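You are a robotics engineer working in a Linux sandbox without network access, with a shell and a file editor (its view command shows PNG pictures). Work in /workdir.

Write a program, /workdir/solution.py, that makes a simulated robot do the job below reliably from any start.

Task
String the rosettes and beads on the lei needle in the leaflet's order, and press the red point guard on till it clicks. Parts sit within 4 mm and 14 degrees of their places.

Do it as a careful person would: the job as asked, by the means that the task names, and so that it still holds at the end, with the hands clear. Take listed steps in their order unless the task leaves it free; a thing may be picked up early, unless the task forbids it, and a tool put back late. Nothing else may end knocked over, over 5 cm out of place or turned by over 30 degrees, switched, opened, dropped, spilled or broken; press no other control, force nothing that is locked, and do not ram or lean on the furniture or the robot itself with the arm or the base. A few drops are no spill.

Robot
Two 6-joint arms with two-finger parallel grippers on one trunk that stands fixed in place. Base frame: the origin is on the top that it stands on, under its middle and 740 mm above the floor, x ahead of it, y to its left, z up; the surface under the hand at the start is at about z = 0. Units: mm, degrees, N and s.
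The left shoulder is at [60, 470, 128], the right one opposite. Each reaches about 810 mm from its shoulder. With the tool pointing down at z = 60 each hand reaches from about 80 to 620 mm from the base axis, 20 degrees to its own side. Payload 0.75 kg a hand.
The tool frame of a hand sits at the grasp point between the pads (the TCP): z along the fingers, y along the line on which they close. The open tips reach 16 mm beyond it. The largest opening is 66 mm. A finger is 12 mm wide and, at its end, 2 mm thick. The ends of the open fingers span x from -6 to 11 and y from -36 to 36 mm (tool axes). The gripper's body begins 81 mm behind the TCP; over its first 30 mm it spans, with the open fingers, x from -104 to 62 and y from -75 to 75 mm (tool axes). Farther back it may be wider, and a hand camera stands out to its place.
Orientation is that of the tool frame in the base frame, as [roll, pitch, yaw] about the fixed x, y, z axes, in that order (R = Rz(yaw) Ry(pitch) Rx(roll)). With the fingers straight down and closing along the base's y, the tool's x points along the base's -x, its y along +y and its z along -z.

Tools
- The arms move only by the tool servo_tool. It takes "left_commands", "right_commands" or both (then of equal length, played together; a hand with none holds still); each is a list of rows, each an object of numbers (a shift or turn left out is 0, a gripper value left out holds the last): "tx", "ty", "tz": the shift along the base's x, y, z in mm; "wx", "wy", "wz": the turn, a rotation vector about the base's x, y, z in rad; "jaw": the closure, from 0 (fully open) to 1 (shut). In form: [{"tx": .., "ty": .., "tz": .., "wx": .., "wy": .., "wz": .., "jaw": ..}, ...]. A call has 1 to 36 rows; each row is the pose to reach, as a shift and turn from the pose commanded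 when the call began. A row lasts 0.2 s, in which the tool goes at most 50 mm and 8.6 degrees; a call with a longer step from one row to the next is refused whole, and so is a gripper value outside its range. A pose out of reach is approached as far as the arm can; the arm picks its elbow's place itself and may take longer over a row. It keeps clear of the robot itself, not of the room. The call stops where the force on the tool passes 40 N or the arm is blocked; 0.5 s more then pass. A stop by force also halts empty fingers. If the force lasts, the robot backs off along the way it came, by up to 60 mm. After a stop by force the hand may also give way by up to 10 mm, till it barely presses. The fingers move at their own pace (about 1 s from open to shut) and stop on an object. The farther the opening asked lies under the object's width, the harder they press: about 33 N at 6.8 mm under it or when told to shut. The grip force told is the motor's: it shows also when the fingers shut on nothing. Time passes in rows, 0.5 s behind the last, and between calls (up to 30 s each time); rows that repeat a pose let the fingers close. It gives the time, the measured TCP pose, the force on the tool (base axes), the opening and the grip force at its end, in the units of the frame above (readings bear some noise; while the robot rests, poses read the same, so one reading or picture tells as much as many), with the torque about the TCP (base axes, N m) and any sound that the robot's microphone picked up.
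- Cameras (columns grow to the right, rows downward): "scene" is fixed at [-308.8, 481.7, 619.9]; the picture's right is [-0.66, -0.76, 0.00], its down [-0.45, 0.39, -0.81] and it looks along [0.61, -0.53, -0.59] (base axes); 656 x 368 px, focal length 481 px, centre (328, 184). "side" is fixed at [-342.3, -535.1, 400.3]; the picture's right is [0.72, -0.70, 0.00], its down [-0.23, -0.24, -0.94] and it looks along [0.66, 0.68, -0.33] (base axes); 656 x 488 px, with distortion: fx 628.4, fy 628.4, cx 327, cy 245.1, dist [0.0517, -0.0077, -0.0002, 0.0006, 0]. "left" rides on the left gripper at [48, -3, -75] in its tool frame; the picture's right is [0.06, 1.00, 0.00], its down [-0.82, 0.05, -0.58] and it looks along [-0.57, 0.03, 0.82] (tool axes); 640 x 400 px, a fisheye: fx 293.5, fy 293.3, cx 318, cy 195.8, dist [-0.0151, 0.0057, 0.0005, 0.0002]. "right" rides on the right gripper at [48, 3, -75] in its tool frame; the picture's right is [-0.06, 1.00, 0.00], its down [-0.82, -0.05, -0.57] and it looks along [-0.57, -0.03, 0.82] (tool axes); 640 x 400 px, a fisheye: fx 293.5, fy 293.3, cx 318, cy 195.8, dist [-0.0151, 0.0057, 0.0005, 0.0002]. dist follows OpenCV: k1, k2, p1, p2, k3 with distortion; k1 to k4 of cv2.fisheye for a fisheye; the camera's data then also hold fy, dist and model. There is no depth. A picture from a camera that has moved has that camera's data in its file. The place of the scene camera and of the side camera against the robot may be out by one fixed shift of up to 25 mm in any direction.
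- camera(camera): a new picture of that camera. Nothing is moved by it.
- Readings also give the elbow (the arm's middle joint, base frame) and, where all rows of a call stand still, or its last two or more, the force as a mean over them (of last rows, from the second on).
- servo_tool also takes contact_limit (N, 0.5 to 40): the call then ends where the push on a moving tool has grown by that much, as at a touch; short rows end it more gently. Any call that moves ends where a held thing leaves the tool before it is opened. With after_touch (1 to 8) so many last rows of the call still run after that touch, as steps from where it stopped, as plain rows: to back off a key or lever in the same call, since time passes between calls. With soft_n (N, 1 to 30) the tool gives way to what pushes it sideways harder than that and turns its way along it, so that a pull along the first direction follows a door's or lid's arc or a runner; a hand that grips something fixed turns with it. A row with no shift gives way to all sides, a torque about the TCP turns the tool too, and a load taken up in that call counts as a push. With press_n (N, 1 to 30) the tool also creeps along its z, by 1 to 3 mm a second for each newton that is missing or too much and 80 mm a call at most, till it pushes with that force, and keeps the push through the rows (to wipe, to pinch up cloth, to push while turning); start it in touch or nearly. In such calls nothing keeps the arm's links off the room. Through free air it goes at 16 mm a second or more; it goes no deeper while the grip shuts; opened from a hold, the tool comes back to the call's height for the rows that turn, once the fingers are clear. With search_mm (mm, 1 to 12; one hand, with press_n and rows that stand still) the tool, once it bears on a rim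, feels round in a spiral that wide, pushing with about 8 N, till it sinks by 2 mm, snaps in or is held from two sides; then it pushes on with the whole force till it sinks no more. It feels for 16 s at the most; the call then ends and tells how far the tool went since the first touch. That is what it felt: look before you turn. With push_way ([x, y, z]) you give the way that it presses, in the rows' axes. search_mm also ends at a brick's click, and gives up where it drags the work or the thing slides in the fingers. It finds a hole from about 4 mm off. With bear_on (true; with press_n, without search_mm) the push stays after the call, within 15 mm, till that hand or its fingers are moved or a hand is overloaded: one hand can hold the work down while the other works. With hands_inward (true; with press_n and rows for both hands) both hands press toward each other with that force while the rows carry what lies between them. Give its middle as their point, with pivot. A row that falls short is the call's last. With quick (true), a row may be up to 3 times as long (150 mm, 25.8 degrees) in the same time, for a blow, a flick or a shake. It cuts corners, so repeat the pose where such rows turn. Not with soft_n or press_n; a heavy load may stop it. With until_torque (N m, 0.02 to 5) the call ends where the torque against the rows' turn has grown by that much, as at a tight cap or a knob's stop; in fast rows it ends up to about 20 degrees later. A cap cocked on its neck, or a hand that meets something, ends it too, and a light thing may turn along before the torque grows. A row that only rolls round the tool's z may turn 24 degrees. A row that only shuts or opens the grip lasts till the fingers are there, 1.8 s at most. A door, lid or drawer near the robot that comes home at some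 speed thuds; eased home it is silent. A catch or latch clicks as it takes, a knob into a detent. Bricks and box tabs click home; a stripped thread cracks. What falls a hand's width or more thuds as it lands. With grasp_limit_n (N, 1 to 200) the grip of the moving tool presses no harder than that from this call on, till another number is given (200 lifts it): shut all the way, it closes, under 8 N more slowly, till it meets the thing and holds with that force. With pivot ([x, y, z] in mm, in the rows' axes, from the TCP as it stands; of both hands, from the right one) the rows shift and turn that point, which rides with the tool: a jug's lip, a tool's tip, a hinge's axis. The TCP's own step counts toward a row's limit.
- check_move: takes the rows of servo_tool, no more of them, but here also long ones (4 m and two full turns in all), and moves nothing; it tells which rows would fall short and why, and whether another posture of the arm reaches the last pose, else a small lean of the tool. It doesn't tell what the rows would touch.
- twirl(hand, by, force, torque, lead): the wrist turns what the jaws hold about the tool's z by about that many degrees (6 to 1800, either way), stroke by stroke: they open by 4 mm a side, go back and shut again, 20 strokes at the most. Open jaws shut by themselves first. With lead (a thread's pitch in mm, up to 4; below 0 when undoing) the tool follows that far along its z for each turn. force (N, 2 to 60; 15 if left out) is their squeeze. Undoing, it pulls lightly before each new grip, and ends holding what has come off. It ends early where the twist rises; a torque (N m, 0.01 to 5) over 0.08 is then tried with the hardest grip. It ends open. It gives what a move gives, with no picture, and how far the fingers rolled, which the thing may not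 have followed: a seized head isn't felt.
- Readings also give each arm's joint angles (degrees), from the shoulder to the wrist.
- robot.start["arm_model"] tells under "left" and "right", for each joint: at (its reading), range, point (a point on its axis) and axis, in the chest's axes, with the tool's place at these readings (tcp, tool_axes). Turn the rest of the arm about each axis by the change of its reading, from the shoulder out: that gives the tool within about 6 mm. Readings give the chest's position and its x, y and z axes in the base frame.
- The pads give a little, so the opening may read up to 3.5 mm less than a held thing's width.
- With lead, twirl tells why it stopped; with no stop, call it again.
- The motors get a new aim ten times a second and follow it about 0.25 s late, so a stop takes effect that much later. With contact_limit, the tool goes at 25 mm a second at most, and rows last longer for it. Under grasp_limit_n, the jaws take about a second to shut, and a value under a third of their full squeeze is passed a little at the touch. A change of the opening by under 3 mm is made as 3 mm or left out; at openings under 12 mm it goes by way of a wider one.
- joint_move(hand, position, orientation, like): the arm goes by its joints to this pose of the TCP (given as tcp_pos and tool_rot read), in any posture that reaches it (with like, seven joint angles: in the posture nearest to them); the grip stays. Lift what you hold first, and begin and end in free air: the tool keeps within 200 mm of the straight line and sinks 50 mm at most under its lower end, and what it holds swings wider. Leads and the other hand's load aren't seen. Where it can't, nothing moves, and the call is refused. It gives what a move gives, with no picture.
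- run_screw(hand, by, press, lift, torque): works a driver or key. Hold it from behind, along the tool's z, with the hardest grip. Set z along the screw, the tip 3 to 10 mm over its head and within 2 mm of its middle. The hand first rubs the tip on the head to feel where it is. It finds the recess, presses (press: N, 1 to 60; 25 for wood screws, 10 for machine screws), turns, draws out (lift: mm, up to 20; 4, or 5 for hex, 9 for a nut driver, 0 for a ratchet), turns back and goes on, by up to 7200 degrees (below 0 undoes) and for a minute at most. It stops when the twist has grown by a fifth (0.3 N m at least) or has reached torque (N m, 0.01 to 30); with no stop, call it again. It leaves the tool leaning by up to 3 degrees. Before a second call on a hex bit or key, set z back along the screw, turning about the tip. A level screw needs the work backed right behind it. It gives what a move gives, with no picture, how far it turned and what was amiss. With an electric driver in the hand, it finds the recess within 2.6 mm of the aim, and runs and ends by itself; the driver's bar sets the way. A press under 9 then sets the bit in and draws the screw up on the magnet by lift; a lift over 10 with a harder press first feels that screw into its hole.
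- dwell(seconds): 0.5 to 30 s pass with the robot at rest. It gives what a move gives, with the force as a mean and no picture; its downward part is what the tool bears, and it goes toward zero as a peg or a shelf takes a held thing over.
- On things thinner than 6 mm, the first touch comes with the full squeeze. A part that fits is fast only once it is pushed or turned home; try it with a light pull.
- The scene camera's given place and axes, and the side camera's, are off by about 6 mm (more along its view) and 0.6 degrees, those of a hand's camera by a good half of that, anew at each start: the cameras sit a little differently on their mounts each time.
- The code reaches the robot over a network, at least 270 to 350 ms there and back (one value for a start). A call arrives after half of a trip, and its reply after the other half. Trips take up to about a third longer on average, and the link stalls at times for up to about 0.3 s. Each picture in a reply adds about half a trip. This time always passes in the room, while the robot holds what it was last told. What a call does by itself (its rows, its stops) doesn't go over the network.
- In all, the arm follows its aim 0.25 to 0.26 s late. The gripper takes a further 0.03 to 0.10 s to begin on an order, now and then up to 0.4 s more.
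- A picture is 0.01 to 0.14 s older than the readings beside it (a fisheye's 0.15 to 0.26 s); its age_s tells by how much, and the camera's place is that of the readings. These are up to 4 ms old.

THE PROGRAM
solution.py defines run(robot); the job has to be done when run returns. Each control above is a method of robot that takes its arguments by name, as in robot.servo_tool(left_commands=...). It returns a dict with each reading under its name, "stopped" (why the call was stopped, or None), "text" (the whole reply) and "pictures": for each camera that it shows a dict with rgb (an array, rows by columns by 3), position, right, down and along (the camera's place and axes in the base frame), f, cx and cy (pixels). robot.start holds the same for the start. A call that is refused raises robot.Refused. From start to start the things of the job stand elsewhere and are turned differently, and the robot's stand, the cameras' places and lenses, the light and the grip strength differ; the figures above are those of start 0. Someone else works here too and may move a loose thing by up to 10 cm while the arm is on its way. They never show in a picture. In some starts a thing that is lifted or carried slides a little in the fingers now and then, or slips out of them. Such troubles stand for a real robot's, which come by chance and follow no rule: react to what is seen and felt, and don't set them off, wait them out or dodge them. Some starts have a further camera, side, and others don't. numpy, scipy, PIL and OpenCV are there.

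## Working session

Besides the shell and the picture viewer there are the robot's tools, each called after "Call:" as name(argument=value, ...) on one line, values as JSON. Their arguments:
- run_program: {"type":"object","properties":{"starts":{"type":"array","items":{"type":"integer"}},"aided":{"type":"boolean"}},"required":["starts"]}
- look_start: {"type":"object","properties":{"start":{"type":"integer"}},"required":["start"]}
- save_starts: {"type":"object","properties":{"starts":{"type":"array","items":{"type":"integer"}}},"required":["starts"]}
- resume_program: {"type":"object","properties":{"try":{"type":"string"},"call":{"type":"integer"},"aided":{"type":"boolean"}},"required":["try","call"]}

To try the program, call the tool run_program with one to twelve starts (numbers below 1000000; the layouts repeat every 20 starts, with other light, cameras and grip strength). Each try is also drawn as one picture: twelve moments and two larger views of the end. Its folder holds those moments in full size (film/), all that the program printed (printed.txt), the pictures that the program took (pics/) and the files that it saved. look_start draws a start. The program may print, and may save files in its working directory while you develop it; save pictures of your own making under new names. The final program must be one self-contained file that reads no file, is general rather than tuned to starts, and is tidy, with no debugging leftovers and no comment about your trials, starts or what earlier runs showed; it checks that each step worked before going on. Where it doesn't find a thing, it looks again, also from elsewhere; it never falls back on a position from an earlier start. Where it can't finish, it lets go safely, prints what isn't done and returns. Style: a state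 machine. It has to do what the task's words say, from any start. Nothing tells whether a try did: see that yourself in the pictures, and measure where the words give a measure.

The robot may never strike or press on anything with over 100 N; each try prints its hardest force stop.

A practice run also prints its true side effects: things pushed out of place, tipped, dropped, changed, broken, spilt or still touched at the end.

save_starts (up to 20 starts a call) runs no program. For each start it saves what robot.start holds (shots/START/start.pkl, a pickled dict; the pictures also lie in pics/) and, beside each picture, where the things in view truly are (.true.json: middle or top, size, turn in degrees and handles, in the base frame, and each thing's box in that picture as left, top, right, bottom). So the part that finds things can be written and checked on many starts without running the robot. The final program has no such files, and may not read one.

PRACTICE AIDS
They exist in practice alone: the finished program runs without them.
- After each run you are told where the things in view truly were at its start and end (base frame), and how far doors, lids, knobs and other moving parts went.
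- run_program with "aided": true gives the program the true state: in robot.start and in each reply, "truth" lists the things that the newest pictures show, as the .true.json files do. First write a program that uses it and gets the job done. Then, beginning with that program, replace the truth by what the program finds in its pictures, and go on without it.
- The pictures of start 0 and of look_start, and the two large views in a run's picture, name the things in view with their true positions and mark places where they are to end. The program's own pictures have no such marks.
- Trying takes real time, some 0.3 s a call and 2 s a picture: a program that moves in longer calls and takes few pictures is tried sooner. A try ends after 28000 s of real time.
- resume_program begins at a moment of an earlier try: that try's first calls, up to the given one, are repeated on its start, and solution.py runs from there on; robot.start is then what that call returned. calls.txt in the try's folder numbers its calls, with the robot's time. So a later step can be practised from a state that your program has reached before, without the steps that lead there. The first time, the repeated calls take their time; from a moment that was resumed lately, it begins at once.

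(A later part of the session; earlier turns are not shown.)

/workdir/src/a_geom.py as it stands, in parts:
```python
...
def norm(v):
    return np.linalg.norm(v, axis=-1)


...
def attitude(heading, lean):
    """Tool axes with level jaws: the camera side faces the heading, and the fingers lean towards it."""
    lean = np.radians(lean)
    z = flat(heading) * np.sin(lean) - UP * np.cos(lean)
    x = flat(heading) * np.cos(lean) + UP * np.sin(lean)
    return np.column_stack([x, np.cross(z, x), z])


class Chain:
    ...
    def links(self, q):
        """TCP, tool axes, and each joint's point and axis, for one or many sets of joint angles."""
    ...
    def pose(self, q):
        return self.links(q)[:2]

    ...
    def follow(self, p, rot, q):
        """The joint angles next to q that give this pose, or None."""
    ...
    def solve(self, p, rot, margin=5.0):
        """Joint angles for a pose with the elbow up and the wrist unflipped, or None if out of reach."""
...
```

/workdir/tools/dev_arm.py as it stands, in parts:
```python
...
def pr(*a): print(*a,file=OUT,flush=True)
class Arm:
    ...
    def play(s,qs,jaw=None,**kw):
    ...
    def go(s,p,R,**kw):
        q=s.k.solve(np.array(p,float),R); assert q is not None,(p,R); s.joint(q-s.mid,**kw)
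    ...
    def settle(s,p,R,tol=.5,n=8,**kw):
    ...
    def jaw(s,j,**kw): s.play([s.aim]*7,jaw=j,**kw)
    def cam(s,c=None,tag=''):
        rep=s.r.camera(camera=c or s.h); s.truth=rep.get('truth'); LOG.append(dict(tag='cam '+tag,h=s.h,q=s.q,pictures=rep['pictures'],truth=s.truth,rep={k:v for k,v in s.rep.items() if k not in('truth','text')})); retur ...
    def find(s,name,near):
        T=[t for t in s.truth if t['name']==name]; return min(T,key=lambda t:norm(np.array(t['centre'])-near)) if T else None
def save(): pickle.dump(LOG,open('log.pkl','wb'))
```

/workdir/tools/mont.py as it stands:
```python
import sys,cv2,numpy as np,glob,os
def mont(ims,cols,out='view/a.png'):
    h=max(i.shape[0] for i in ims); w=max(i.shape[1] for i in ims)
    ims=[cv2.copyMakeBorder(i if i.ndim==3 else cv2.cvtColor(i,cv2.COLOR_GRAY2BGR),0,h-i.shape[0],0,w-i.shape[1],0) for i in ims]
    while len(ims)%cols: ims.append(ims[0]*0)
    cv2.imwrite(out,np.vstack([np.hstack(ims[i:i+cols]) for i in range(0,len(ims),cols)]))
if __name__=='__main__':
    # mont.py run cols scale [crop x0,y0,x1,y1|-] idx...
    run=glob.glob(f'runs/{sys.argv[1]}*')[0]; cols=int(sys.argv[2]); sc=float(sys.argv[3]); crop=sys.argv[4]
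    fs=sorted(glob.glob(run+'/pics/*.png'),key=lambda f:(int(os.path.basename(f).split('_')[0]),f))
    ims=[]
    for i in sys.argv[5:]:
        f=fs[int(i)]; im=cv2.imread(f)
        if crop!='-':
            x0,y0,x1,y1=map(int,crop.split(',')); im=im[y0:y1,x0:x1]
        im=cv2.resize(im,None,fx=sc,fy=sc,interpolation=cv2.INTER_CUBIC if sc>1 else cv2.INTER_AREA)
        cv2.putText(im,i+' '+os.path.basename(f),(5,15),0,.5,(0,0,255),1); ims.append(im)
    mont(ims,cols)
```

```bash
cd /workdir; cat > solution.py <<'E'
import sys; sys.path.insert(0,'/workdir/tools')
from dev_arm import *
X=np.array([0.27,0.75,-0.22,-1.15,1.1,2.25]); G=np.array([0,0.56,0.37,-0.5,-1.48,-0.24])
def off(k,q):
    p,R,P,A=k.links(q); c=p-R[:,2]*110; return np.radians(X+G*np.cross(A,c-P)[:,2]/300)
def true(a): return a.k.pose(a.q+off(a.k,a.q))
def read(a,p,R):
    q=a.k.solve(p,R); return a.k.pose(q-off(a.k,q))
def shift(a,d,n=1,**kw):
    p,R=a.k.pose(a.aim); a.play([a.k.follow(p+np.array(d)*(i+1)/n,R,a.aim) for i in range(n)],**kw)
def creep(a,p,tol=.5,n=10,**kw):
    for i in range(n):
        e=p-true(a)[0]
        if norm(e[:2])<tol and abs(e[2])<2*tol: break
        shift(a,e*(1 if norm(e)>2 else .8),int(norm(e)/5)+1,**kw)
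    pr('   creep',i,p-true(a)[0])
def run(robot):
    L=Arm(robot,'left'); Rr=Arm(robot,'right')
    Rr.go([280,-330,300],attitude(180,0))
    R=attitude(-85,30)
    L.go([230,200,270],attitude(180,0)); L.go([230,150,270],R)
    for name,c,g,w,dx in (('green bead',[313,82,16],[-1,0,12.6],18,0),('blue rosette',[270,175,21],[0,0,9],48,1.5),('purple bead',[137,-42,16],[-1,0,12.6],18,2.2),('pink rosette',[180,175,21],[0,0,9],48,3.)):
        c=np.array(c,float); g=np.array(g); Rp=attitude(-85 if c[1]>0 else -140,30); p=c-Rp@g
        L.go(*read(L,np.r_[p[:2],260],Rp),jaw=max(0,1-(w+16)/66)); L.go(*read(L,p+[0,0,30],Rp)); L.settle(*read(L,p+[0,0,20],Rp),tol=1.5,n=3); L.cam()
        creep(L,p+[0,0,6],1.); creep(L,p,.6); L.cam()
        L.jaw(1,grasp_limit_n=12); pr(name,'grip',L.w,L.rep['left_gripper_force'],L.F); L.cam(); pr(L.find(name,c)); g=true(L)[1].T@(c-true(L)[0]); g[1]=0; pr('g',g)
        shift(L,[0,0,30],4); L.go(*read(L,np.r_[p[:2],260],Rp)); L.cam()
        tip=np.array(L.find('needle stand',0)['centre'])+[dx,0,94]; p=tip-R@g
        L.go(*read(L,p+[0,0,40],R)); L.settle(*read(L,p+[0,0,25],R),tol=1.5,n=3); L.cam()
        creep(L,tip+[0,0,12]-true(L)[1]@g,.4); L.cam(); pr(L.find(name,tip))
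        for i in range(10):
            shift(L,[0,0,-3]); pr(i,true(L)[0]+true(L)[1]@g-tip,L.F)
            if i in(3,9): L.cam(); pr('   ',[(L.find(n,tip)['centre'],L.find(n,tip)['tilt']) for n in(name,'needle stand')])
        L.cam('side')
        L.jaw(max(0,1-(w+16)/66)); pr([l for l in L.rep['text'].split('\n') if not l.startswith(('left_','right_','chest'))]); L.cam(); pr('   ',[(L.find(n,tip)['centre'],L.find(n,tip)['tilt']) for n in(name,'needle stand')])
        shift(L,[0,0,70],4)
    save()
E
```

```text
(no output)
```

Call:
run_program(starts=[0], aided=true)

```text
start 0: the program ran to its end; ended at 290 s after 222 calls; force stops 1, the hardest at 46 N; side effects: strung green2 on the floor; picture: runs/009_start0/film.png
truly, at the start (base frame, mm): large black bead middle [265.0, -276.0, 20.0], turned 78.0 degrees; blue rosette middle [180.0, 335.0, 21.0], turned -90.0 degrees; purple bead middle [137.0, -42.0, 16.0], turned 47.0 degrees; pink rosette middle [180.0, 175.0, 21.0], turned -90.0 degrees; green bead middle [181.0, -295.0, 7.0], turned 61.0 degrees; white rosette middle [180.0, 255.0, 21.0], turned -90.0 degrees; large black bead middle [312.0, -226.0, 20.0], turned -68.0 degrees; pink rosette middle [270.0, 255.0, 21.0], turned -90.0 degrees; purple bead middle [386.0, 50.0, 7.0], turned 171.0 degrees; white rosette middle [270.0, 335.0, 21.0], turned -90.0 degrees; green bead middle [313.0, 82.0, 16.0], turned -11.0 degrees; blue rosette middle [270.0, 175.0, 21.0], turned -90.0 degrees; point guard middle [319.0, 134.0, 16.0], turned 54.0 degrees; lei needle board middle [245.0, 50.0, 12.0], turned -90.0 degrees; needle stand middle [210.0, 50.0, 103.0], turned -90.0 degrees; lei leaflet middle [532.0, 117.0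, 133.0], turned -90.0 degrees
truly, at the end (base frame, mm): large black bead middle [265.0, -276.0, 20.0], turned 78.0 degrees; blue rosette middle [180.0, 335.0, 21.0], turned -90.0 degrees; purple bead middle [71.0, -52.0, 7.0], turned 59.0 degrees; pink rosette middle [241.0, -21.0, 19.0], turned 151.0 degrees; green bead middle [181.0, -295.0, 7.0], turned 61.0 degrees; white rosette middle [180.0, 255.0, 21.0], turned -90.0 degrees; large black bead middle [312.0, -226.0, 20.0], turned -68.0 degrees; pink rosette middle [270.0, 255.0, 21.0], turned -90.0 degrees; purple bead middle [386.0, 50.0, 7.0], turned 171.0 degrees; white rosette middle [270.0, 335.0, 21.0], turned -90.0 degrees; blue rosette middle [270.0, -25.0, 13.0], turned 174.0 degrees; point guard middle [318.0, 135.0, 16.0], turned 140.0 degrees; needle stand middle [208.0, 60.0, 103.0], turned -79.0 degrees; lei needle board middle [245.0, 50.0, 12.0], turned -90.0 degrees; lei leaflet middle [532.0, 117.0, 133.0], turned -90.0 degrees; teal t-shirt middle [465.0, -506.0, 28.0], its own corners (two of the hem, then the upper outer ends) [[402.0, -488.0, 2.0], [431.0, -575.0, 2.0], [461.0, -602.0, 1.0], [421.0, -424.0, 1.0]], the middle of its top edge [565.0, -527.0, 2.0], 20% lying open
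```

```bash
cd /workdir; R=$(ls -d runs/* | tail -1); cat $R/out.txt | cut -c1-200; python3 tools/mont.py $(basename $R) 5 1.2 160,20,480,260 $(seq 4 23)
```

```text
   creep 2 [-0.59  0.37 -0.25]
   creep 1 [-0.3  -0.28  0.56]
green bead grip 16.6 9.9 [ 0.4 -0.3  4.6]
{'name': 'green bead', 'centre': [315.0, 82.0, 16.0], 'size': [18.0, 18.0, 14.0], 'yaw': -11.0, 'tilt': 0, 'foot_top_z': [9.0, 23.0]}
g [-0.82  0.   11.66]
   creep 9 [ 0.49 -0.09 -0.18]
{'name': 'green bead', 'centre': [212.0, 49.0, 209.0], 'size': [18.0, 18.0, 14.0], 'yaw': -11.0, 'tilt': 0, 'foot_top_z': [202.0, 216.0]}
0 [ 0.18 -0.71 12.62] [-1.3 -0.2  0.4]
1 [ 0.56 -1.98 12.95] [-0.2 -0.9  2. ]
2 [ 0.95 -2.11 10.15] [-0.4 -0.8  0.6]
3 [ 1.04 -2.77  7.66] [-0.5 -0.1  2.1]
    [([214.0, 46.0, 204.0], 1), ([210.0, 50.0, 103.0], 0)]
4 [ 1.21 -3.87  7.19] [ 0.2 -0.1  4.2]
5 [ 1.58 -4.89  5.51] [ 0.9 -2.3  4.7]
6 [ 2.13 -5.66  3.52] [ 1.  -2.6  4.6]
7 [ 1.93 -5.92  0.93] [ 2.  -3.1  3.9]
8 [ 2.09 -4.98 -3.81] [ 1.7 -3.6  3.1]
9 [ 1.21 -4.24 -8.54] [ 1.4 -3.6  2. ]
    [([214.0, 43.0, 190.0], 90), ([210.0, 50.0, 103.0], 0)]
  !! None {'heard': 'thud'}
['time_s: 63.6', "left joints allow a turn about the tool's z of: [320.0, -20.0]", 'heard: thud']
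    [([215.0, 32.0, 38.0], 98), ([210.0, 50.0, 103.0], 0)]
   creep 9 [-2.26  0.51 -1.14]
   creep 2 [0.47 0.17 0.3 ]
blue rosette grip 33.1 9.4 [ 0.  -0.2  2.7]
{'name': 'blue rosette', 'centre': [270.0, 175.0, 21.0], 'size': [48.0, 48.0, 8.0], 'yaw': -91.0, 'tilt': 0, 'foot_top_z': [17.0, 25.0]}
g [1.37 0.   7.82]
   creep 9 [-0.5  -0.42  1.89]
{'name': 'blue rosette', 'centre': [215.0, 50.0, 206.0], 'size': [48.0, 48.0, 8.0], 'yaw': -94.0, 'tilt': 1, 'foot_top_z': [201.0, 211.0]}
0 [0.62 0.62 8.78] [ 0.7 -2.7  0.8]
1 [1.09 0.35 7.49] [ 0.6 -2.4  1. ]
2 [1.47 0.42 5.99] [ 0.2 -2.2  0.2]
3 [ 1.66 -0.48  5.32] [ 0.7 -0.3  5.4]
    [([216.0, 49.0, 201.0], 1), ([210.0, 50.0, 103.0], 0)]
4 [ 1.74 -0.55  5.33] [0.8 0.1 6.3]
5 [ 1.72 -0.9   5.34] [0.2 2.4 8.8]
6 [ 1.69 -1.25  5.65] [-1.4  1.9  9.3]
7 [ 1.77 -1.5   5.66] [-0.8  3.1 11.8]
8 [ 1.84 -1.61  5.69] [-0.9  3.8 13.6]
9 [ 1.8  -2.49  5.11] [ 0.   3.4 15.2]
    [([216.0, 47.0, 201.0], 2), ([210.0, 50.0, 103.0], 0)]
  !! None {'left hand out of reach, approached as far as the arm can': "row 1 (row 1: the arm can't take that pose from this posture; short by 0.0 mm and 3.0 degrees)"}
['time_s: 134.0', "left hand out of reach, approached as far as the arm can: row 1 (row 1: the arm can't take that pose from this posture; short by 0.0 mm and 3.0 degrees)", "left joints allow a turn 
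    [([271.0, -25.0, 13.0], 0), ([210.0, 50.0, 103.0], 0)]
  !! None {'heard': 'thud'}
  !! None {'the left forearm leant on something, up to 15 N': ''}
  !! None {'the left forearm leant on something, up to 13 N': ''}
  !! None {'the left forearm leant on something, up to 13 N': ''}
  !! None {'the left forearm leant on something, up to 11 N': ''}
  !! None {'the left forearm leant on something, up to 16 N': ''}
  !! None {'the left forearm leant on something, up to 23 N': ''}
  !! None {'the left forearm leant on something, up to 23 N': ''}
  !! stopped in row 3 (left hand): the arm was blocked (forearm on something outside); the commanded pose is now the measured one {'the left forearm leant on something, up to 30 N': '', 'stops so far'
  !! stopped in row 5 (left hand): the arm was blocked; the commanded pose is now the measured one {'the left forearm leant on something, up to 13 N': '', 'stops so far': 2}
  !! None {'the left forearm leant on something, up to 19 N': '', 'stops so far': 2}
  !! stopped in row 4 (left hand): the arm was blocked (forearm on something outside); the commanded pose is now the measured one {'the left forearm leant on something, up to 33 N': '', 'stops so far'
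  !! None {'the left forearm leant on something, up to 16 N': '', 'stops so far': 3}
  !! None {'the left forearm leant on something, up to 33 N': '', 'hardest press of base, trunk or arm so far': '32 N', 'stops so far': 3}
   creep 9 [-0.73 -0.17  4.23]
  !! None {'the left forearm leant on something, up to 10 N': '', 'hardest press of base, trunk or arm so far': '32 N', 'stops so far': 3}
  !! None {'the left forearm leant on something, up to 10 N': '', 'hardest press of base, trunk or arm so far': '32 N', 'stops so far': 3}
  !! None {'the left forearm leant on something, up to 10 N': '', 'hardest press of base, trunk or arm so far': '32 N', 'stops so far': 3}
  !! None {'the left wrist leant on something, up to 11 N': '', 'hardest press of base, trunk or arm so far': '32 N', 'stops so far': 3}
  !! None {'the left wrist leant on something, up to 13 N': '', 'hardest press of base, trunk or arm so far': '32 N', 'stops so far': 3}
  !! None {'the left wrist leant on something, up to 14 N': '', 'hardest press of base, trunk or arm so far': '32 N', 'stops so far': 3}
  !! stopped in row 2 (left hand): the force on the tool passed its limit at 46 N (the readings are from after the stop); the commanded pose is now the measured one {'the left wrist leant on something
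  !! None {'the left forearm leant on something, up to 5 N': '', 'hardest press of base, trunk or arm so far': '32 N', 'stops so far': '4, the hardest at 46 N'}
  !! None {'the left forearm leant on something, up to 9 N': '', 'hardest press of base, trunk or arm so far': '32 N', 'stops so far': '4, the hardest at 46 N'}
  !! stopped in row 4 (left hand): the arm was blocked (forearm on something outside); the commanded pose is now the measured one {'the left forearm leant on something, up to 12 N': '', 'hardest press
   creep 9 [-12.13   2.53 -12.03]
  !! None {'the left wrist leant on something, up to 6 N': '', 'hardest press of base, trunk or arm so far': '32 N', 'stops so far': '5, the hardest at 46 N'}
purple bead grip 0.0 4.7 [ 0.5  0.8 -0.5]
{'name': 'purple bead', 'centre': [71.0, -52.0, 7.0], 'size': [18.0, 18.0, 14.0], 'yaw': 59.0, 'tilt': 180, 'foot_top_z': [0.0, 14.0]}
g [-4.83  0.   23.  ]
  !! None {'the left wrist leant on something, up to 7 N': '', 'hardest press of base, trunk or arm so far': '32 N', 'stops so far': '5, the hardest at 46 N'}
  !! None {'the left wrist leant on something, up to 21 N': '', 'hardest press of base, trunk or arm so far': '32 N', 'stops so far': '5, the hardest at 46 N'}
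  !! None {'hardest press of base, trunk or arm so far': '32 N', 'stops so far': '5, the hardest at 46 N'}
  !! None {'hardest press of base, trunk or arm so far': '32 N', 'stops so far': '5, the hardest at 46 N'}
  !! None {'hardest press of base, trunk or arm so far': '32 N', 'stops so far': '5, the hardest at 46 N'}
  !! None {'hardest press of base, trunk or arm so far': '32 N', 'stops so far': '5, the hardest at 46 N'}
  !! None {'hardest press of base, trunk or arm so far': '32 N', 'stops so far': '5, the hardest at 46 N'}
  !! None {'hardest press of base, trunk or arm so far': '32 N', 'stops so far': '5, the hardest at 46 N'}
  !! None {'hardest press of base, trunk or arm so far': '32 N', 'stops so far': '5, the hardest at 46 N'}
  !! None {'hardest press of base, trunk or arm so far': '32 N', 'stops so far': '5, the hardest at 46 N'}
  !! None {'hardest press of base, trunk or arm so far': '32 N', 'stops so far': '5, the hardest at 46 N'}
  !! None {'hardest press of base, trunk or arm so far': '32 N', 'stops so far': '5, the hardest at 46 N'}
  !! None {'hardest press of base, trunk or arm so far': '32 N', 'stops so far': '5, the hardest at 46 N'}
   creep 7 [-0.23 -0.29  0.01]
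{'name': 'purple bead', 'centre': [386.0, 50.0, 7.0], 'size': [18.0, 18.0, 14.0], 'yaw': 171.0, 'tilt': 0, 'foot_top_z': [0.0, 14.0]}
  !! None {'hardest press of base, trunk or arm so far': '32 N', 'stops so far': '5, the hardest at 46 N'}
0 [ 1.47  0.06 10.89] [ 1.1 -1.3  1.6]
  !! None {'hardest press of base, trunk or arm so far': '32 N', 'stops so far': '5, the hardest at 46 N'}
1 [ 1.47 -0.5   8.52] [-0.3 -1.4  0.8]
  !! None {'hardest press of base, trunk or arm so far': '32 N', 'stops so far': '5, the hardest at 46 N'}
2 [1.25 0.88 4.07] [ 0.7 -0.4  1.6]
  !! None {'hardest press of base, trunk or arm so far': '32 N', 'stops so far': '5, the hardest at 46 N'}
3 [1.47 0.71 2.38] [ 0.5 -0.3  1.8]
    [([386.0, 50.0, 7.0], 0), ([208.0, 59.0, 103.0], 0)]
  !! None {'hardest press of base, trunk or arm so far': '32 N', 'stops so far': '5, the hardest at 46 N'}
4 [ 1.54  0.93 -0.32] [-0.5 -0.1  0.5]
  !! None {'hardest press of base, trunk or arm so far': '32 N', 'stops so far': '5, the hardest at 46 N'}
5 [ 1.95  0.66 -2.91] [0.3 0.3 0.5]
  !! None {'hardest press of base, trunk or arm so far': '32 N', 'stops so far': '5, the hardest at 46 N'}
6 [ 1.88  0.36 -6.02] [ 0.1 -0.2  1. ]
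  !! None {'hardest press of base, trunk or arm so far': '32 N', 'stops so far': '5, the hardest at 46 N'}
7 [ 1.76  0.03 -8.52] [-0.7  0.   1. ]
  !! None {'hardest press of base, trunk or arm so far': '32 N', 'stops so far': '5, the hardest at 46 N'}
8 [  1.82  -0.34 -10.81] [ 0.1 -0.2  2.6]
  !! None {'hardest press of base, trunk or arm so far': '32 N', 'stops so far': '5, the hardest at 46 N'}
9 [  1.87  -0.18 -14.23] [-0.1 -0.2  0.9]
    [([386.0, 50.0, 7.0], 0), ([208.0, 59.0, 103.0], 0)]
  !! None {'hardest press of base, trunk or arm so far': '32 N', 'stops so far': '5, the hardest at 46 N'}
['time_s: 219.0', "left joints allow a turn about the tool's z of: [320.0, -20.0]", 'hardest press of base, trunk or arm so far: 32 N', 'stops so far: 5, the hardest at 46 N']
    [([386.0, 50.0, 7.0], 0), ([207.0, 60.0, 104.0], 1)]
  !! None {'hardest press of base, trunk or arm so far': '32 N', 'stops so far': '5, the hardest at 46 N'}
  !! None {'hardest press of base, trunk or arm so far': '32 N', 'stops so far': '5, the hardest at 46 N'}
  !! None {'hardest press of base, trunk or arm so far': '32 N', 'stops so far': '5, the hardest at 46 N'}
  !! None {'hardest press of base, trunk or arm so far': '32 N', 'stops so far': '5, the hardest at 46 N'}
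  !! None {'hardest press of base, trunk or arm so far': '32 N', 'stops so far': '5, the hardest at 46 N'}
  !! None {'hardest press of base, trunk or arm so far': '32 N', 'stops so far': '5, the hardest at 46 N'}
  !! None {'hardest press of base, trunk or arm so far': '32 N', 'stops so far': '5, the hardest at 46 N'}
  !! None {'hardest press of base, trunk or arm so far': '32 N', 'stops so far': '5, the hardest at 46 N'}
   creep 3 [0.88 0.31 1.2 ]
  !! None {'hardest press of base, trunk or arm so far': '32 N', 'stops so far': '5, the hardest at 46 N'}
  !! None {'hardest press of base, trunk or arm so far': '32 N', 'stops so far': '5, the hardest at 46 N'}
  !! None {'hardest press of base, trunk or arm so far': '32 N', 'stops so far': '5, the hardest at 46 N'}
  !! None {'hardest press of base, trunk or arm so far': '32 N', 'stops so far': '5, the hardest at 46 N'}
  !! None {'hardest press of base, trunk or arm so far': '32 N', 'stops so far': '5, the hardest at 46 N'}
  !! None {'hardest press of base, trunk or arm so far': '32 N', 'stops so far': '5, the hardest at 46 N'}
  !! None {'hardest press of base, trunk or arm so far': '32 N', 'stops so far': '5, the hardest at 46 N'}
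  !! None {'hardest press of base, trunk or arm so far': '32 N', 'stops so far': '5, the hardest at 46 N'}
  !! None {'hardest press of base, trunk or arm so far': '32 N', 'stops so far': '5, the hardest at 46 N'}
  !! None {'hardest press of base, trunk or arm so far': '32 N', 'stops so far': '5, the hardest at 46 N'}
   creep 9 [ 1.01  2.73 -2.02]
  !! None {'hardest press of base, trunk or arm so far': '32 N', 'stops so far': '5, the hardest at 46 N'}
pink rosette grip 46.5 14.0 [-0.6  2.  -0.4]
{'name': 'pink rosette', 'centre': [180.0, 175.0, 22.0], 'size': [48.0, 48.0, 8.0], 'yaw': -92.0, 'tilt': 0, 'foot_top_z': [18.0, 26.0]}
g [-2.91  0.    9.3 ]
  !! None {'hardest press of base, trunk or arm so far': '32 N', 'stops so far': '5, the hardest at 46 N'}
  !! None {'hardest press of base, trunk or arm so far': '32 N', 'stops so far': '5, the hardest at 46 N'}
  !! None {'hardest press of base, trunk or arm so far': '32 N', 'stops so far': '5, the hardest at 46 N'}
  !! None {'hardest press of base, trunk or arm so far': '32 N', 'stops so far': '5, the hardest at 46 N'}
  !! None {'hardest press of base, trunk or arm so far': '32 N', 'stops so far': '5, the hardest at 46 N'}
  !! None {'hardest press of base, trunk or arm so far': '32 N', 'stops so far': '5, the hardest at 46 N'}
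  !! None {'hardest press of base, trunk or arm so far': '32 N', 'stops so far': '5, the hardest at 46 N'}
  !! None {'hardest press of base, trunk or arm so far': '32 N', 'stops so far': '5, the hardest at 46 N'}
  !! None {'hardest press of base, trunk or arm so far': '32 N', 'stops so far': '5, the hardest at 46 N'}
  !! None {'hardest press of base, trunk or arm so far': '32 N', 'stops so far': '5, the hardest at 46 N'}
  !! None {'hardest press of base, trunk or arm so far': '32 N', 'stops so far': '5, the hardest at 46 N'}
  !! None {'hardest press of base, trunk or arm so far': '32 N', 'stops so far': '5, the hardest at 46 N'}
  !! None {'hardest press of base, trunk or arm so far': '32 N', 'stops so far': '5, the hardest at 46 N'}
  !! None {'hardest press of base, trunk or arm so far': '32 N', 'stops so far': '5, the hardest at 46 N'}
  !! None {'hardest press of base, trunk or arm so far': '32 N', 'stops so far': '5, the hardest at 46 N'}
  !! None {'hardest press of base, trunk or arm so far': '32 N', 'stops so far': '5, the hardest at 46 N'}
   creep 9 [-1.59  0.4  -0.94]
{'name': 'pink rosette', 'centre': [215.0, 58.0, 208.0], 'size': [48.0, 48.0, 8.0], 'yaw': -94.0, 'tilt': 1, 'foot_top_z': [204.0, 212.0]}
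  !! None {'hardest press of base, trunk or arm so far': '32 N', 'stops so far': '5, the hardest at 46 N'}
0 [ 2.15 -1.36 13.28] [ 0.6 -0.2  0.8]
  !! None {'hardest press of base, trunk or arm so far': '32 N', 'stops so far': '5, the hardest at 46 N'}
1 [ 2.13 -1.63 11.47] [0.5 0.4 0.3]
  !! None {'hardest press of base, trunk or arm so far': '32 N', 'stops so far': '5, the hardest at 46 N'}
2 [ 2.53 -1.78  9.68] [-0.6 -0.1  1. ]
  !! None {'hardest press of base, trunk or arm so far': '32 N', 'stops so far': '5, the hardest at 46 N'}
3 [ 1.89 -1.63  6.06] [ 0.8 -0.6  2.1]
    [([215.0, 57.0, 201.0], 1), ([208.0, 60.0, 103.0], 0)]
  !! None {'hardest press of base, trunk or arm so far': '32 N', 'stops so far': '5, the hardest at 46 N'}
4 [ 2.17 -2.27  5.87] [-0.1  0.8  5.1]
  !! None {'hardest press of base, trunk or arm so far': '32 N', 'stops so far': '5, the hardest at 46 N'}
5 [ 2.13 -3.59  5.87] [0.2 1.2 8. ]
  !! None {'hardest press of base, trunk or arm so far': '32 N', 'stops so far': '5, the hardest at 46 N'}
6 [ 2.08 -4.14  4.96] [-0.6  0.7  9.2]
  !! None {'hardest press of base, trunk or arm so far': '32 N', 'stops so far': '5, the hardest at 46 N'}
7 [ 2.26 -4.7   4.27] [-1.   2.   9.8]
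  !! None {'hardest press of base, trunk or arm so far': '32 N', 'stops so far': '5, the hardest at 46 N'}
8 [ 2.05 -5.6   1.77] [-1.  -0.1  9.6]
  !! None {'hardest press of base, trunk or arm so far': '32 N', 'stops so far': '5, the hardest at 46 N'}
9 [ 2.12 -6.08 -0.23] [ 1.2 -1.9  9.7]
    [([216.0, 53.0, 197.0], 37), ([208.0, 60.0, 103.0], 0)]
  !! None {'hardest press of base, trunk or arm so far': '32 N', 'stops so far': '5, the hardest at 46 N'}
['time_s: 287.5', "left joints allow a turn about the tool's z of: [320.0, -20.0]", 'hardest press of base, trunk or arm so far: 32 N', 'stops so far: 5, the hardest at 46 N']
    [([241.0, -21.0, 19.0], 164), ([208.0, 60.0, 103.0], 0)]
  !! None {'hardest press of base, trunk or arm so far': '32 N', 'stops so far': '5, the hardest at 46 N'}
```

View /workdir/view/a.png

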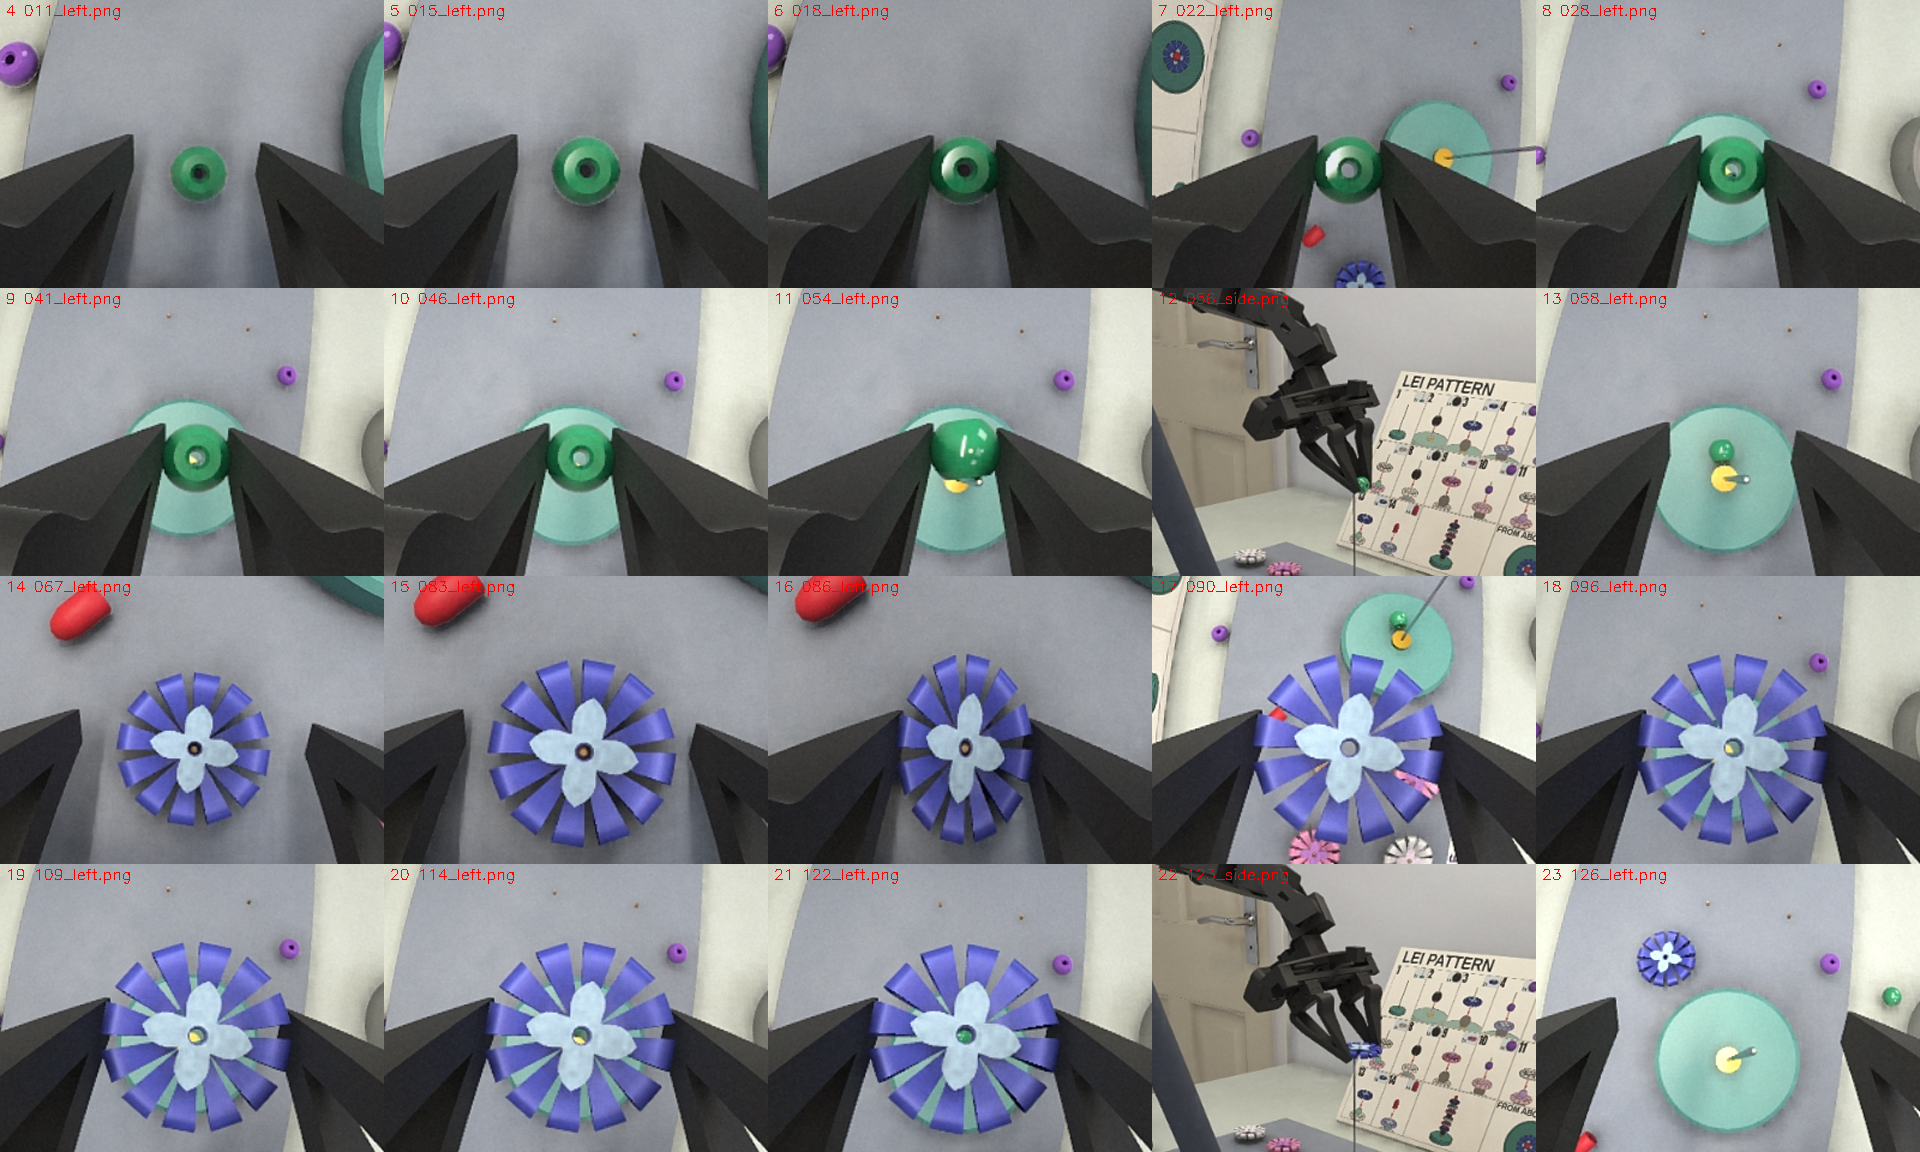

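```bash
cd /workdir; ls; ls runs shots | head -80; cat src/a_geom.py; cat tools/dev_arm.py
```

```text
pics
runs
shots
solution.py
src
start0
tools
view
runs:
002_start0
004_start0
005_start0
005_start5
006_start0
007_start0
008_start0
009_start0

shots:
0
1
10
100
1068
11
1189
12
13
1310
14
1431
15
1552
16
1673
17
1794
18
19
1915
2
2036
2157
221
2278
2399
3
342
4
463
5
584
6
7
705
8
826
9
947
import numpy as np
import cv2
from scipy import ndimage, optimize
from scipy.spatial.transform import Rotation

UP = np.array([0.0, 0.0, 1.0])
HANDS = ("left", "right")


# ----------------------------------------------------------------------------- geometry

def norm(v):
    return np.linalg.norm(v, axis=-1)


def unit(v):
    v = np.asarray(v, float)
    return v / np.maximum(norm(v), 1e-12)[..., None]


def turn(vector):
    """Rotation matrices of rotation vectors."""
    v = np.asarray(vector, float)
    angle = np.maximum(norm(v), 1e-12)[..., None, None]
    k = np.cross(np.eye(3), v[..., None, :]) / angle
    return np.eye(3) + np.sin(angle) * k + (1 - np.cos(angle)) * k @ k


def turn_vector(matrix):
    return Rotation.from_matrix(matrix).as_rotvec()


def squared_up(matrix):
    u, _, v = np.linalg.svd(np.asarray(matrix, float))
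    return u @ v


def apply(matrix, vector):
    return np.einsum("...ij,...j->...i", matrix, vector)


def angle_between(a, b):
    return np.degrees(np.arccos(np.clip(np.sum(unit(a) * unit(b), -1), -1, 1)))


def swing(a, b):
    """The shortest rotation that takes direction a to direction b."""
    return turn(unit(np.cross(a, b)) * np.radians(angle_between(a, b)))


def across(axis):
    """Two unit vectors at right angles to the axis and to each other."""
    a = unit(np.cross(axis, [1.0, 0, 0] if abs(unit(axis)[0]) < 0.8 else [0, 1.0, 0]))
    return a, np.cross(unit(axis), a)


def flat(heading):
    return np.array([np.cos(np.radians(heading)), np.sin(np.radians(heading)), 0.0])


def bearing(vector):
    return np.degrees(np.arctan2(vector[1], vector[0]))


def attitude(heading, lean):
    """Tool axes with level jaws: the camera side faces the heading, and the fingers lean towards it."""
    lean = np.radians(lean)
    z = flat(heading) * np.sin(lean) - UP * np.cos(lean)
    x = flat(heading) * np.cos(lean) + UP * np.sin(lean)
    return np.column_stack([x, np.cross(z, x), z])


class Chain:
    """Kinematics of one arm, built from the robot's own arm model."""

    def __init__(self, start, hand):
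        model = start["arm_model"][hand]
        live = [i for i, (low, high) in enumerate(model["range"]) if high > low]
        chest, axes = np.array(start["chest position"]), squared_up(start["chest axes"])
        self.live = live
        self.limits = np.radians(model["range"])[live]
        self.zero = np.radians(model["at"])[live]
        self.points = np.array(model["point"])[live] @ axes + chest
        self.axes = unit(np.array(model["axis"])[live] @ axes)
        self.tcp = np.array(model["tcp"]) @ axes + chest
        self.tool = squared_up(np.array(model["tool_axes"]) @ axes).T
        self.shoulder = self.points[1]
        self.hand_length = norm(self.tcp - self.points[4])
        self.span = norm(self.points[2] - self.points[1]) + norm(self.points[4] - self.points[2])

    def links(self, q):
        """TCP, tool axes, and each joint's point and axis, for one or many sets of joint angles."""
        q = np.asarray(q, float)
        rot = np.broadcast_to(np.eye(3), q.shape[:-1] + (3, 3))
        shift = np.zeros(q.shape[:-1] + (3,))
        points, axes = [], []
        for i in range(6):
            axes.append(rot @ self.axes[i])
            points.append(rot @ self.points[i] + shift)
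            step = turn(axes[-1] * (q[..., i, None] - self.zero[i]))
            rot, shift = step @ rot, apply(step, shift - points[-1]) + points[-1]
        return rot @ self.tcp + shift, rot @ self.tool, np.stack(points, -2), np.stack(axes, -2)

    def pose(self, q):
        return self.links(q)[:2]

    def jacobian(self, q):
        p, _, points, axes = self.links(q)
        return np.hstack([np.cross(axes, p - points), axes]).T

    def follow(self, p, rot, q):
        """The joint angles next to q that give this pose, or None."""
        q = np.array(q, float)
        for _ in range(30):
            here, now, points, axes = self.links(q)
            miss = np.r_[p - here, 100 * turn_vector(rot @ now.T)]
            if norm(miss) < 0.005:
                return q
            jac = np.hstack([np.cross(axes, here - points), 100 * axes]).T
            step = np.linalg.solve(jac.T @ jac + np.eye(6), jac.T @ miss)
            q += step * min(1.0, 0.35 / np.abs(step).max())
        return None

    def solve(self, p, rot, margin=5.0):
        """Joint angles for a pose with the elbow up and the wrist unflipped, or None if out of reach."""
        wrist = p - rot[:, 2] * self.hand_length - self.shoulder
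        if not 0.25 * self.span < norm(wrist) < 0.982 * self.span:
            return None
        q = np.radians([0.0, 0.0, 90.0, 0.0, 70.0, 0.0])
        swung = bearing(wrist) - bearing(self.points[4] - self.shoulder)
        q[0] = self.zero[0] + np.radians((swung + 180) % 360 - 180) * np.sign(self.axes[0, 2])
        _, seed = self.pose(q)
        q[5] = turn_vector(rot @ seed.T @ swing(rot[:, 2], seed[:, 2])) @ self.links(q)[3][5]
        q = self.follow(p, rot, q)
        if q is None:
            return None
        q[5] = (q[5] + np.pi) % (2 * np.pi) - np.pi
        inside = (q > self.limits[:, 0] + np.radians(margin)) & (q < self.limits[:, 1] - np.radians(margin))
        return q if inside.all() and abs(q[3]) < np.radians(80) and q[4] > np.radians(12) else None
import sys,pickle; sys.path.insert(0,'/workdir/src')
from a_geom import *
BAND=np.radians([.25,.7,.45,.2,.25,.2])
OUT=open('out.txt','w'); LOG=[]
np.set_printoptions(suppress=True,linewidth=200,precision=2)
def pr(*a): print(*a,file=OUT,flush=True)
class Arm:
    def __init__(s,robot,h):
        s.r=robot; s.h=h; s.k=Chain(robot.start,h); s.take(robot.start); s.aim=s.q.copy(); s.mid=np.zeros(6)
    def take(s,rep):
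        s.rep=rep; s.p=np.array(rep[s.h+'_tcp_pos']); s.R=Rotation.from_euler('xyz',rep[s.h+'_tool_rot'],degrees=True).as_matrix()
        s.q=s.k.follow(s.p,s.R,np.radians(rep[s.h+'_joint angles'])[s.k.live]); s.F=np.array(rep[s.h+'_force']); s.w=rep[s.h+'_grip_width']
    def play(s,qs,jaw=None,**kw):
        p0,R0=s.k.pose(s.aim); rows=[]
        for q in qs:
            p,R=s.k.pose(q); row=dict(zip(('tx','ty','tz','wx','wy','wz'),map(float,np.r_[p-p0,turn_vector(R@R0.T)])))
            if jaw is not None: row['jaw']=jaw
            rows.append(row)
        q0=s.q.copy(); rep=s.r.servo_tool(**{s.h+'_commands':rows},**kw); s.take(rep); s.aim=np.array(qs[-1])
        extra={k:v for k,v in rep.items() if not k.startswith(('left_','right_','chest','text','truth','time','pictures','stopped')) and 'allow' not in k}
        if rep['stopped'] or extra: pr('  !!',rep['stopped'],extra)
        if rep['stopped'] or any('reach' in k for k in extra): s.aim=s.q-s.mid
        LOG.append(dict(tag='go',h=s.h,q=s.q,aim=s.aim,t=rep['time_s'],F=s.F))
        return q0
    def joint(s,q,step=30,**kw):
        while True:
            p0,R0=s.k.pose(s.aim); p1,R1=s.k.pose(q); d=q-s.aim
            n=int(np.ceil(max(norm(p1-p0)/step,np.degrees(np.abs(d).sum())/9,np.degrees(np.abs(d).max())/6,1)))
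            qs=[s.aim+d*(i+1)/n for i in range(n)]
            s.play(qs[:24],**kw)
            if n<=24 or s.rep['stopped']: return
    def go(s,p,R,**kw):
        q=s.k.solve(np.array(p,float),R); assert q is not None,(p,R); s.joint(q-s.mid,**kw)
    def to(s,qd,pace=4.,**kw):
        e=qd-s.q; move=np.abs(e)>np.radians(.05)
        a0=np.where(move,s.q-s.mid+np.sign(e)*BAND,s.q-s.mid); a1=a0+e*move
        n=int(np.ceil(max(norm(s.k.pose(qd)[0]-s.p)/pace,np.degrees(np.abs(e).max())/3,1)))
        q0=s.play([a0+(a1-a0)*(i+1)/n for i in range(n)],**kw)
        m=s.q-q0; est=s.q-s.aim+np.sign(e)*BAND
        ok=move&(m*np.sign(e)>np.radians(.08)); stuck=move&~ok
        s.mid=np.where(ok,s.mid+.7*(est-s.mid),np.where(stuck,s.mid-.5*e,s.mid))
    def settle(s,p,R,tol=.5,n=8,**kw):
        p=np.array(p,float)
        for i in range(n):
            e=p-s.p; w=turn_vector(R@s.R.T)
            if norm(e[:2])<tol and abs(e[2])<2*tol and np.degrees(norm(w))<1.2: break
            if norm(e)<2.5 and np.degrees(norm(w))<1.0:
                J=s.k.jacobian(s.q)[:3]; W=np.diag([1,1,.4]); lam=np.array([300,300,200,25,25,1e4])
                qd=s.q+np.linalg.solve(J.T@W@W@J+np.diag(lam**2.),J.T@W@W@e)
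            else: qd=s.k.follow(p,R,s.q)
            s.to(qd,**kw)
        return i,p-s.p
    def jaw(s,j,**kw): s.play([s.aim]*7,jaw=j,**kw)
    def cam(s,c=None,tag=''):
        rep=s.r.camera(camera=c or s.h); s.truth=rep.get('truth'); LOG.append(dict(tag='cam '+tag,h=s.h,q=s.q,pictures=rep['pictures'],truth=s.truth,rep={k:v for k,v in s.rep.items() if k not in('truth','text')})); return rep
    def find(s,name,near):
        T=[t for t in s.truth if t['name']==name]; return min(T,key=lambda t:norm(np.array(t['centre'])-near)) if T else None
def save(): pickle.dump(LOG,open('log.pkl','wb'))
```

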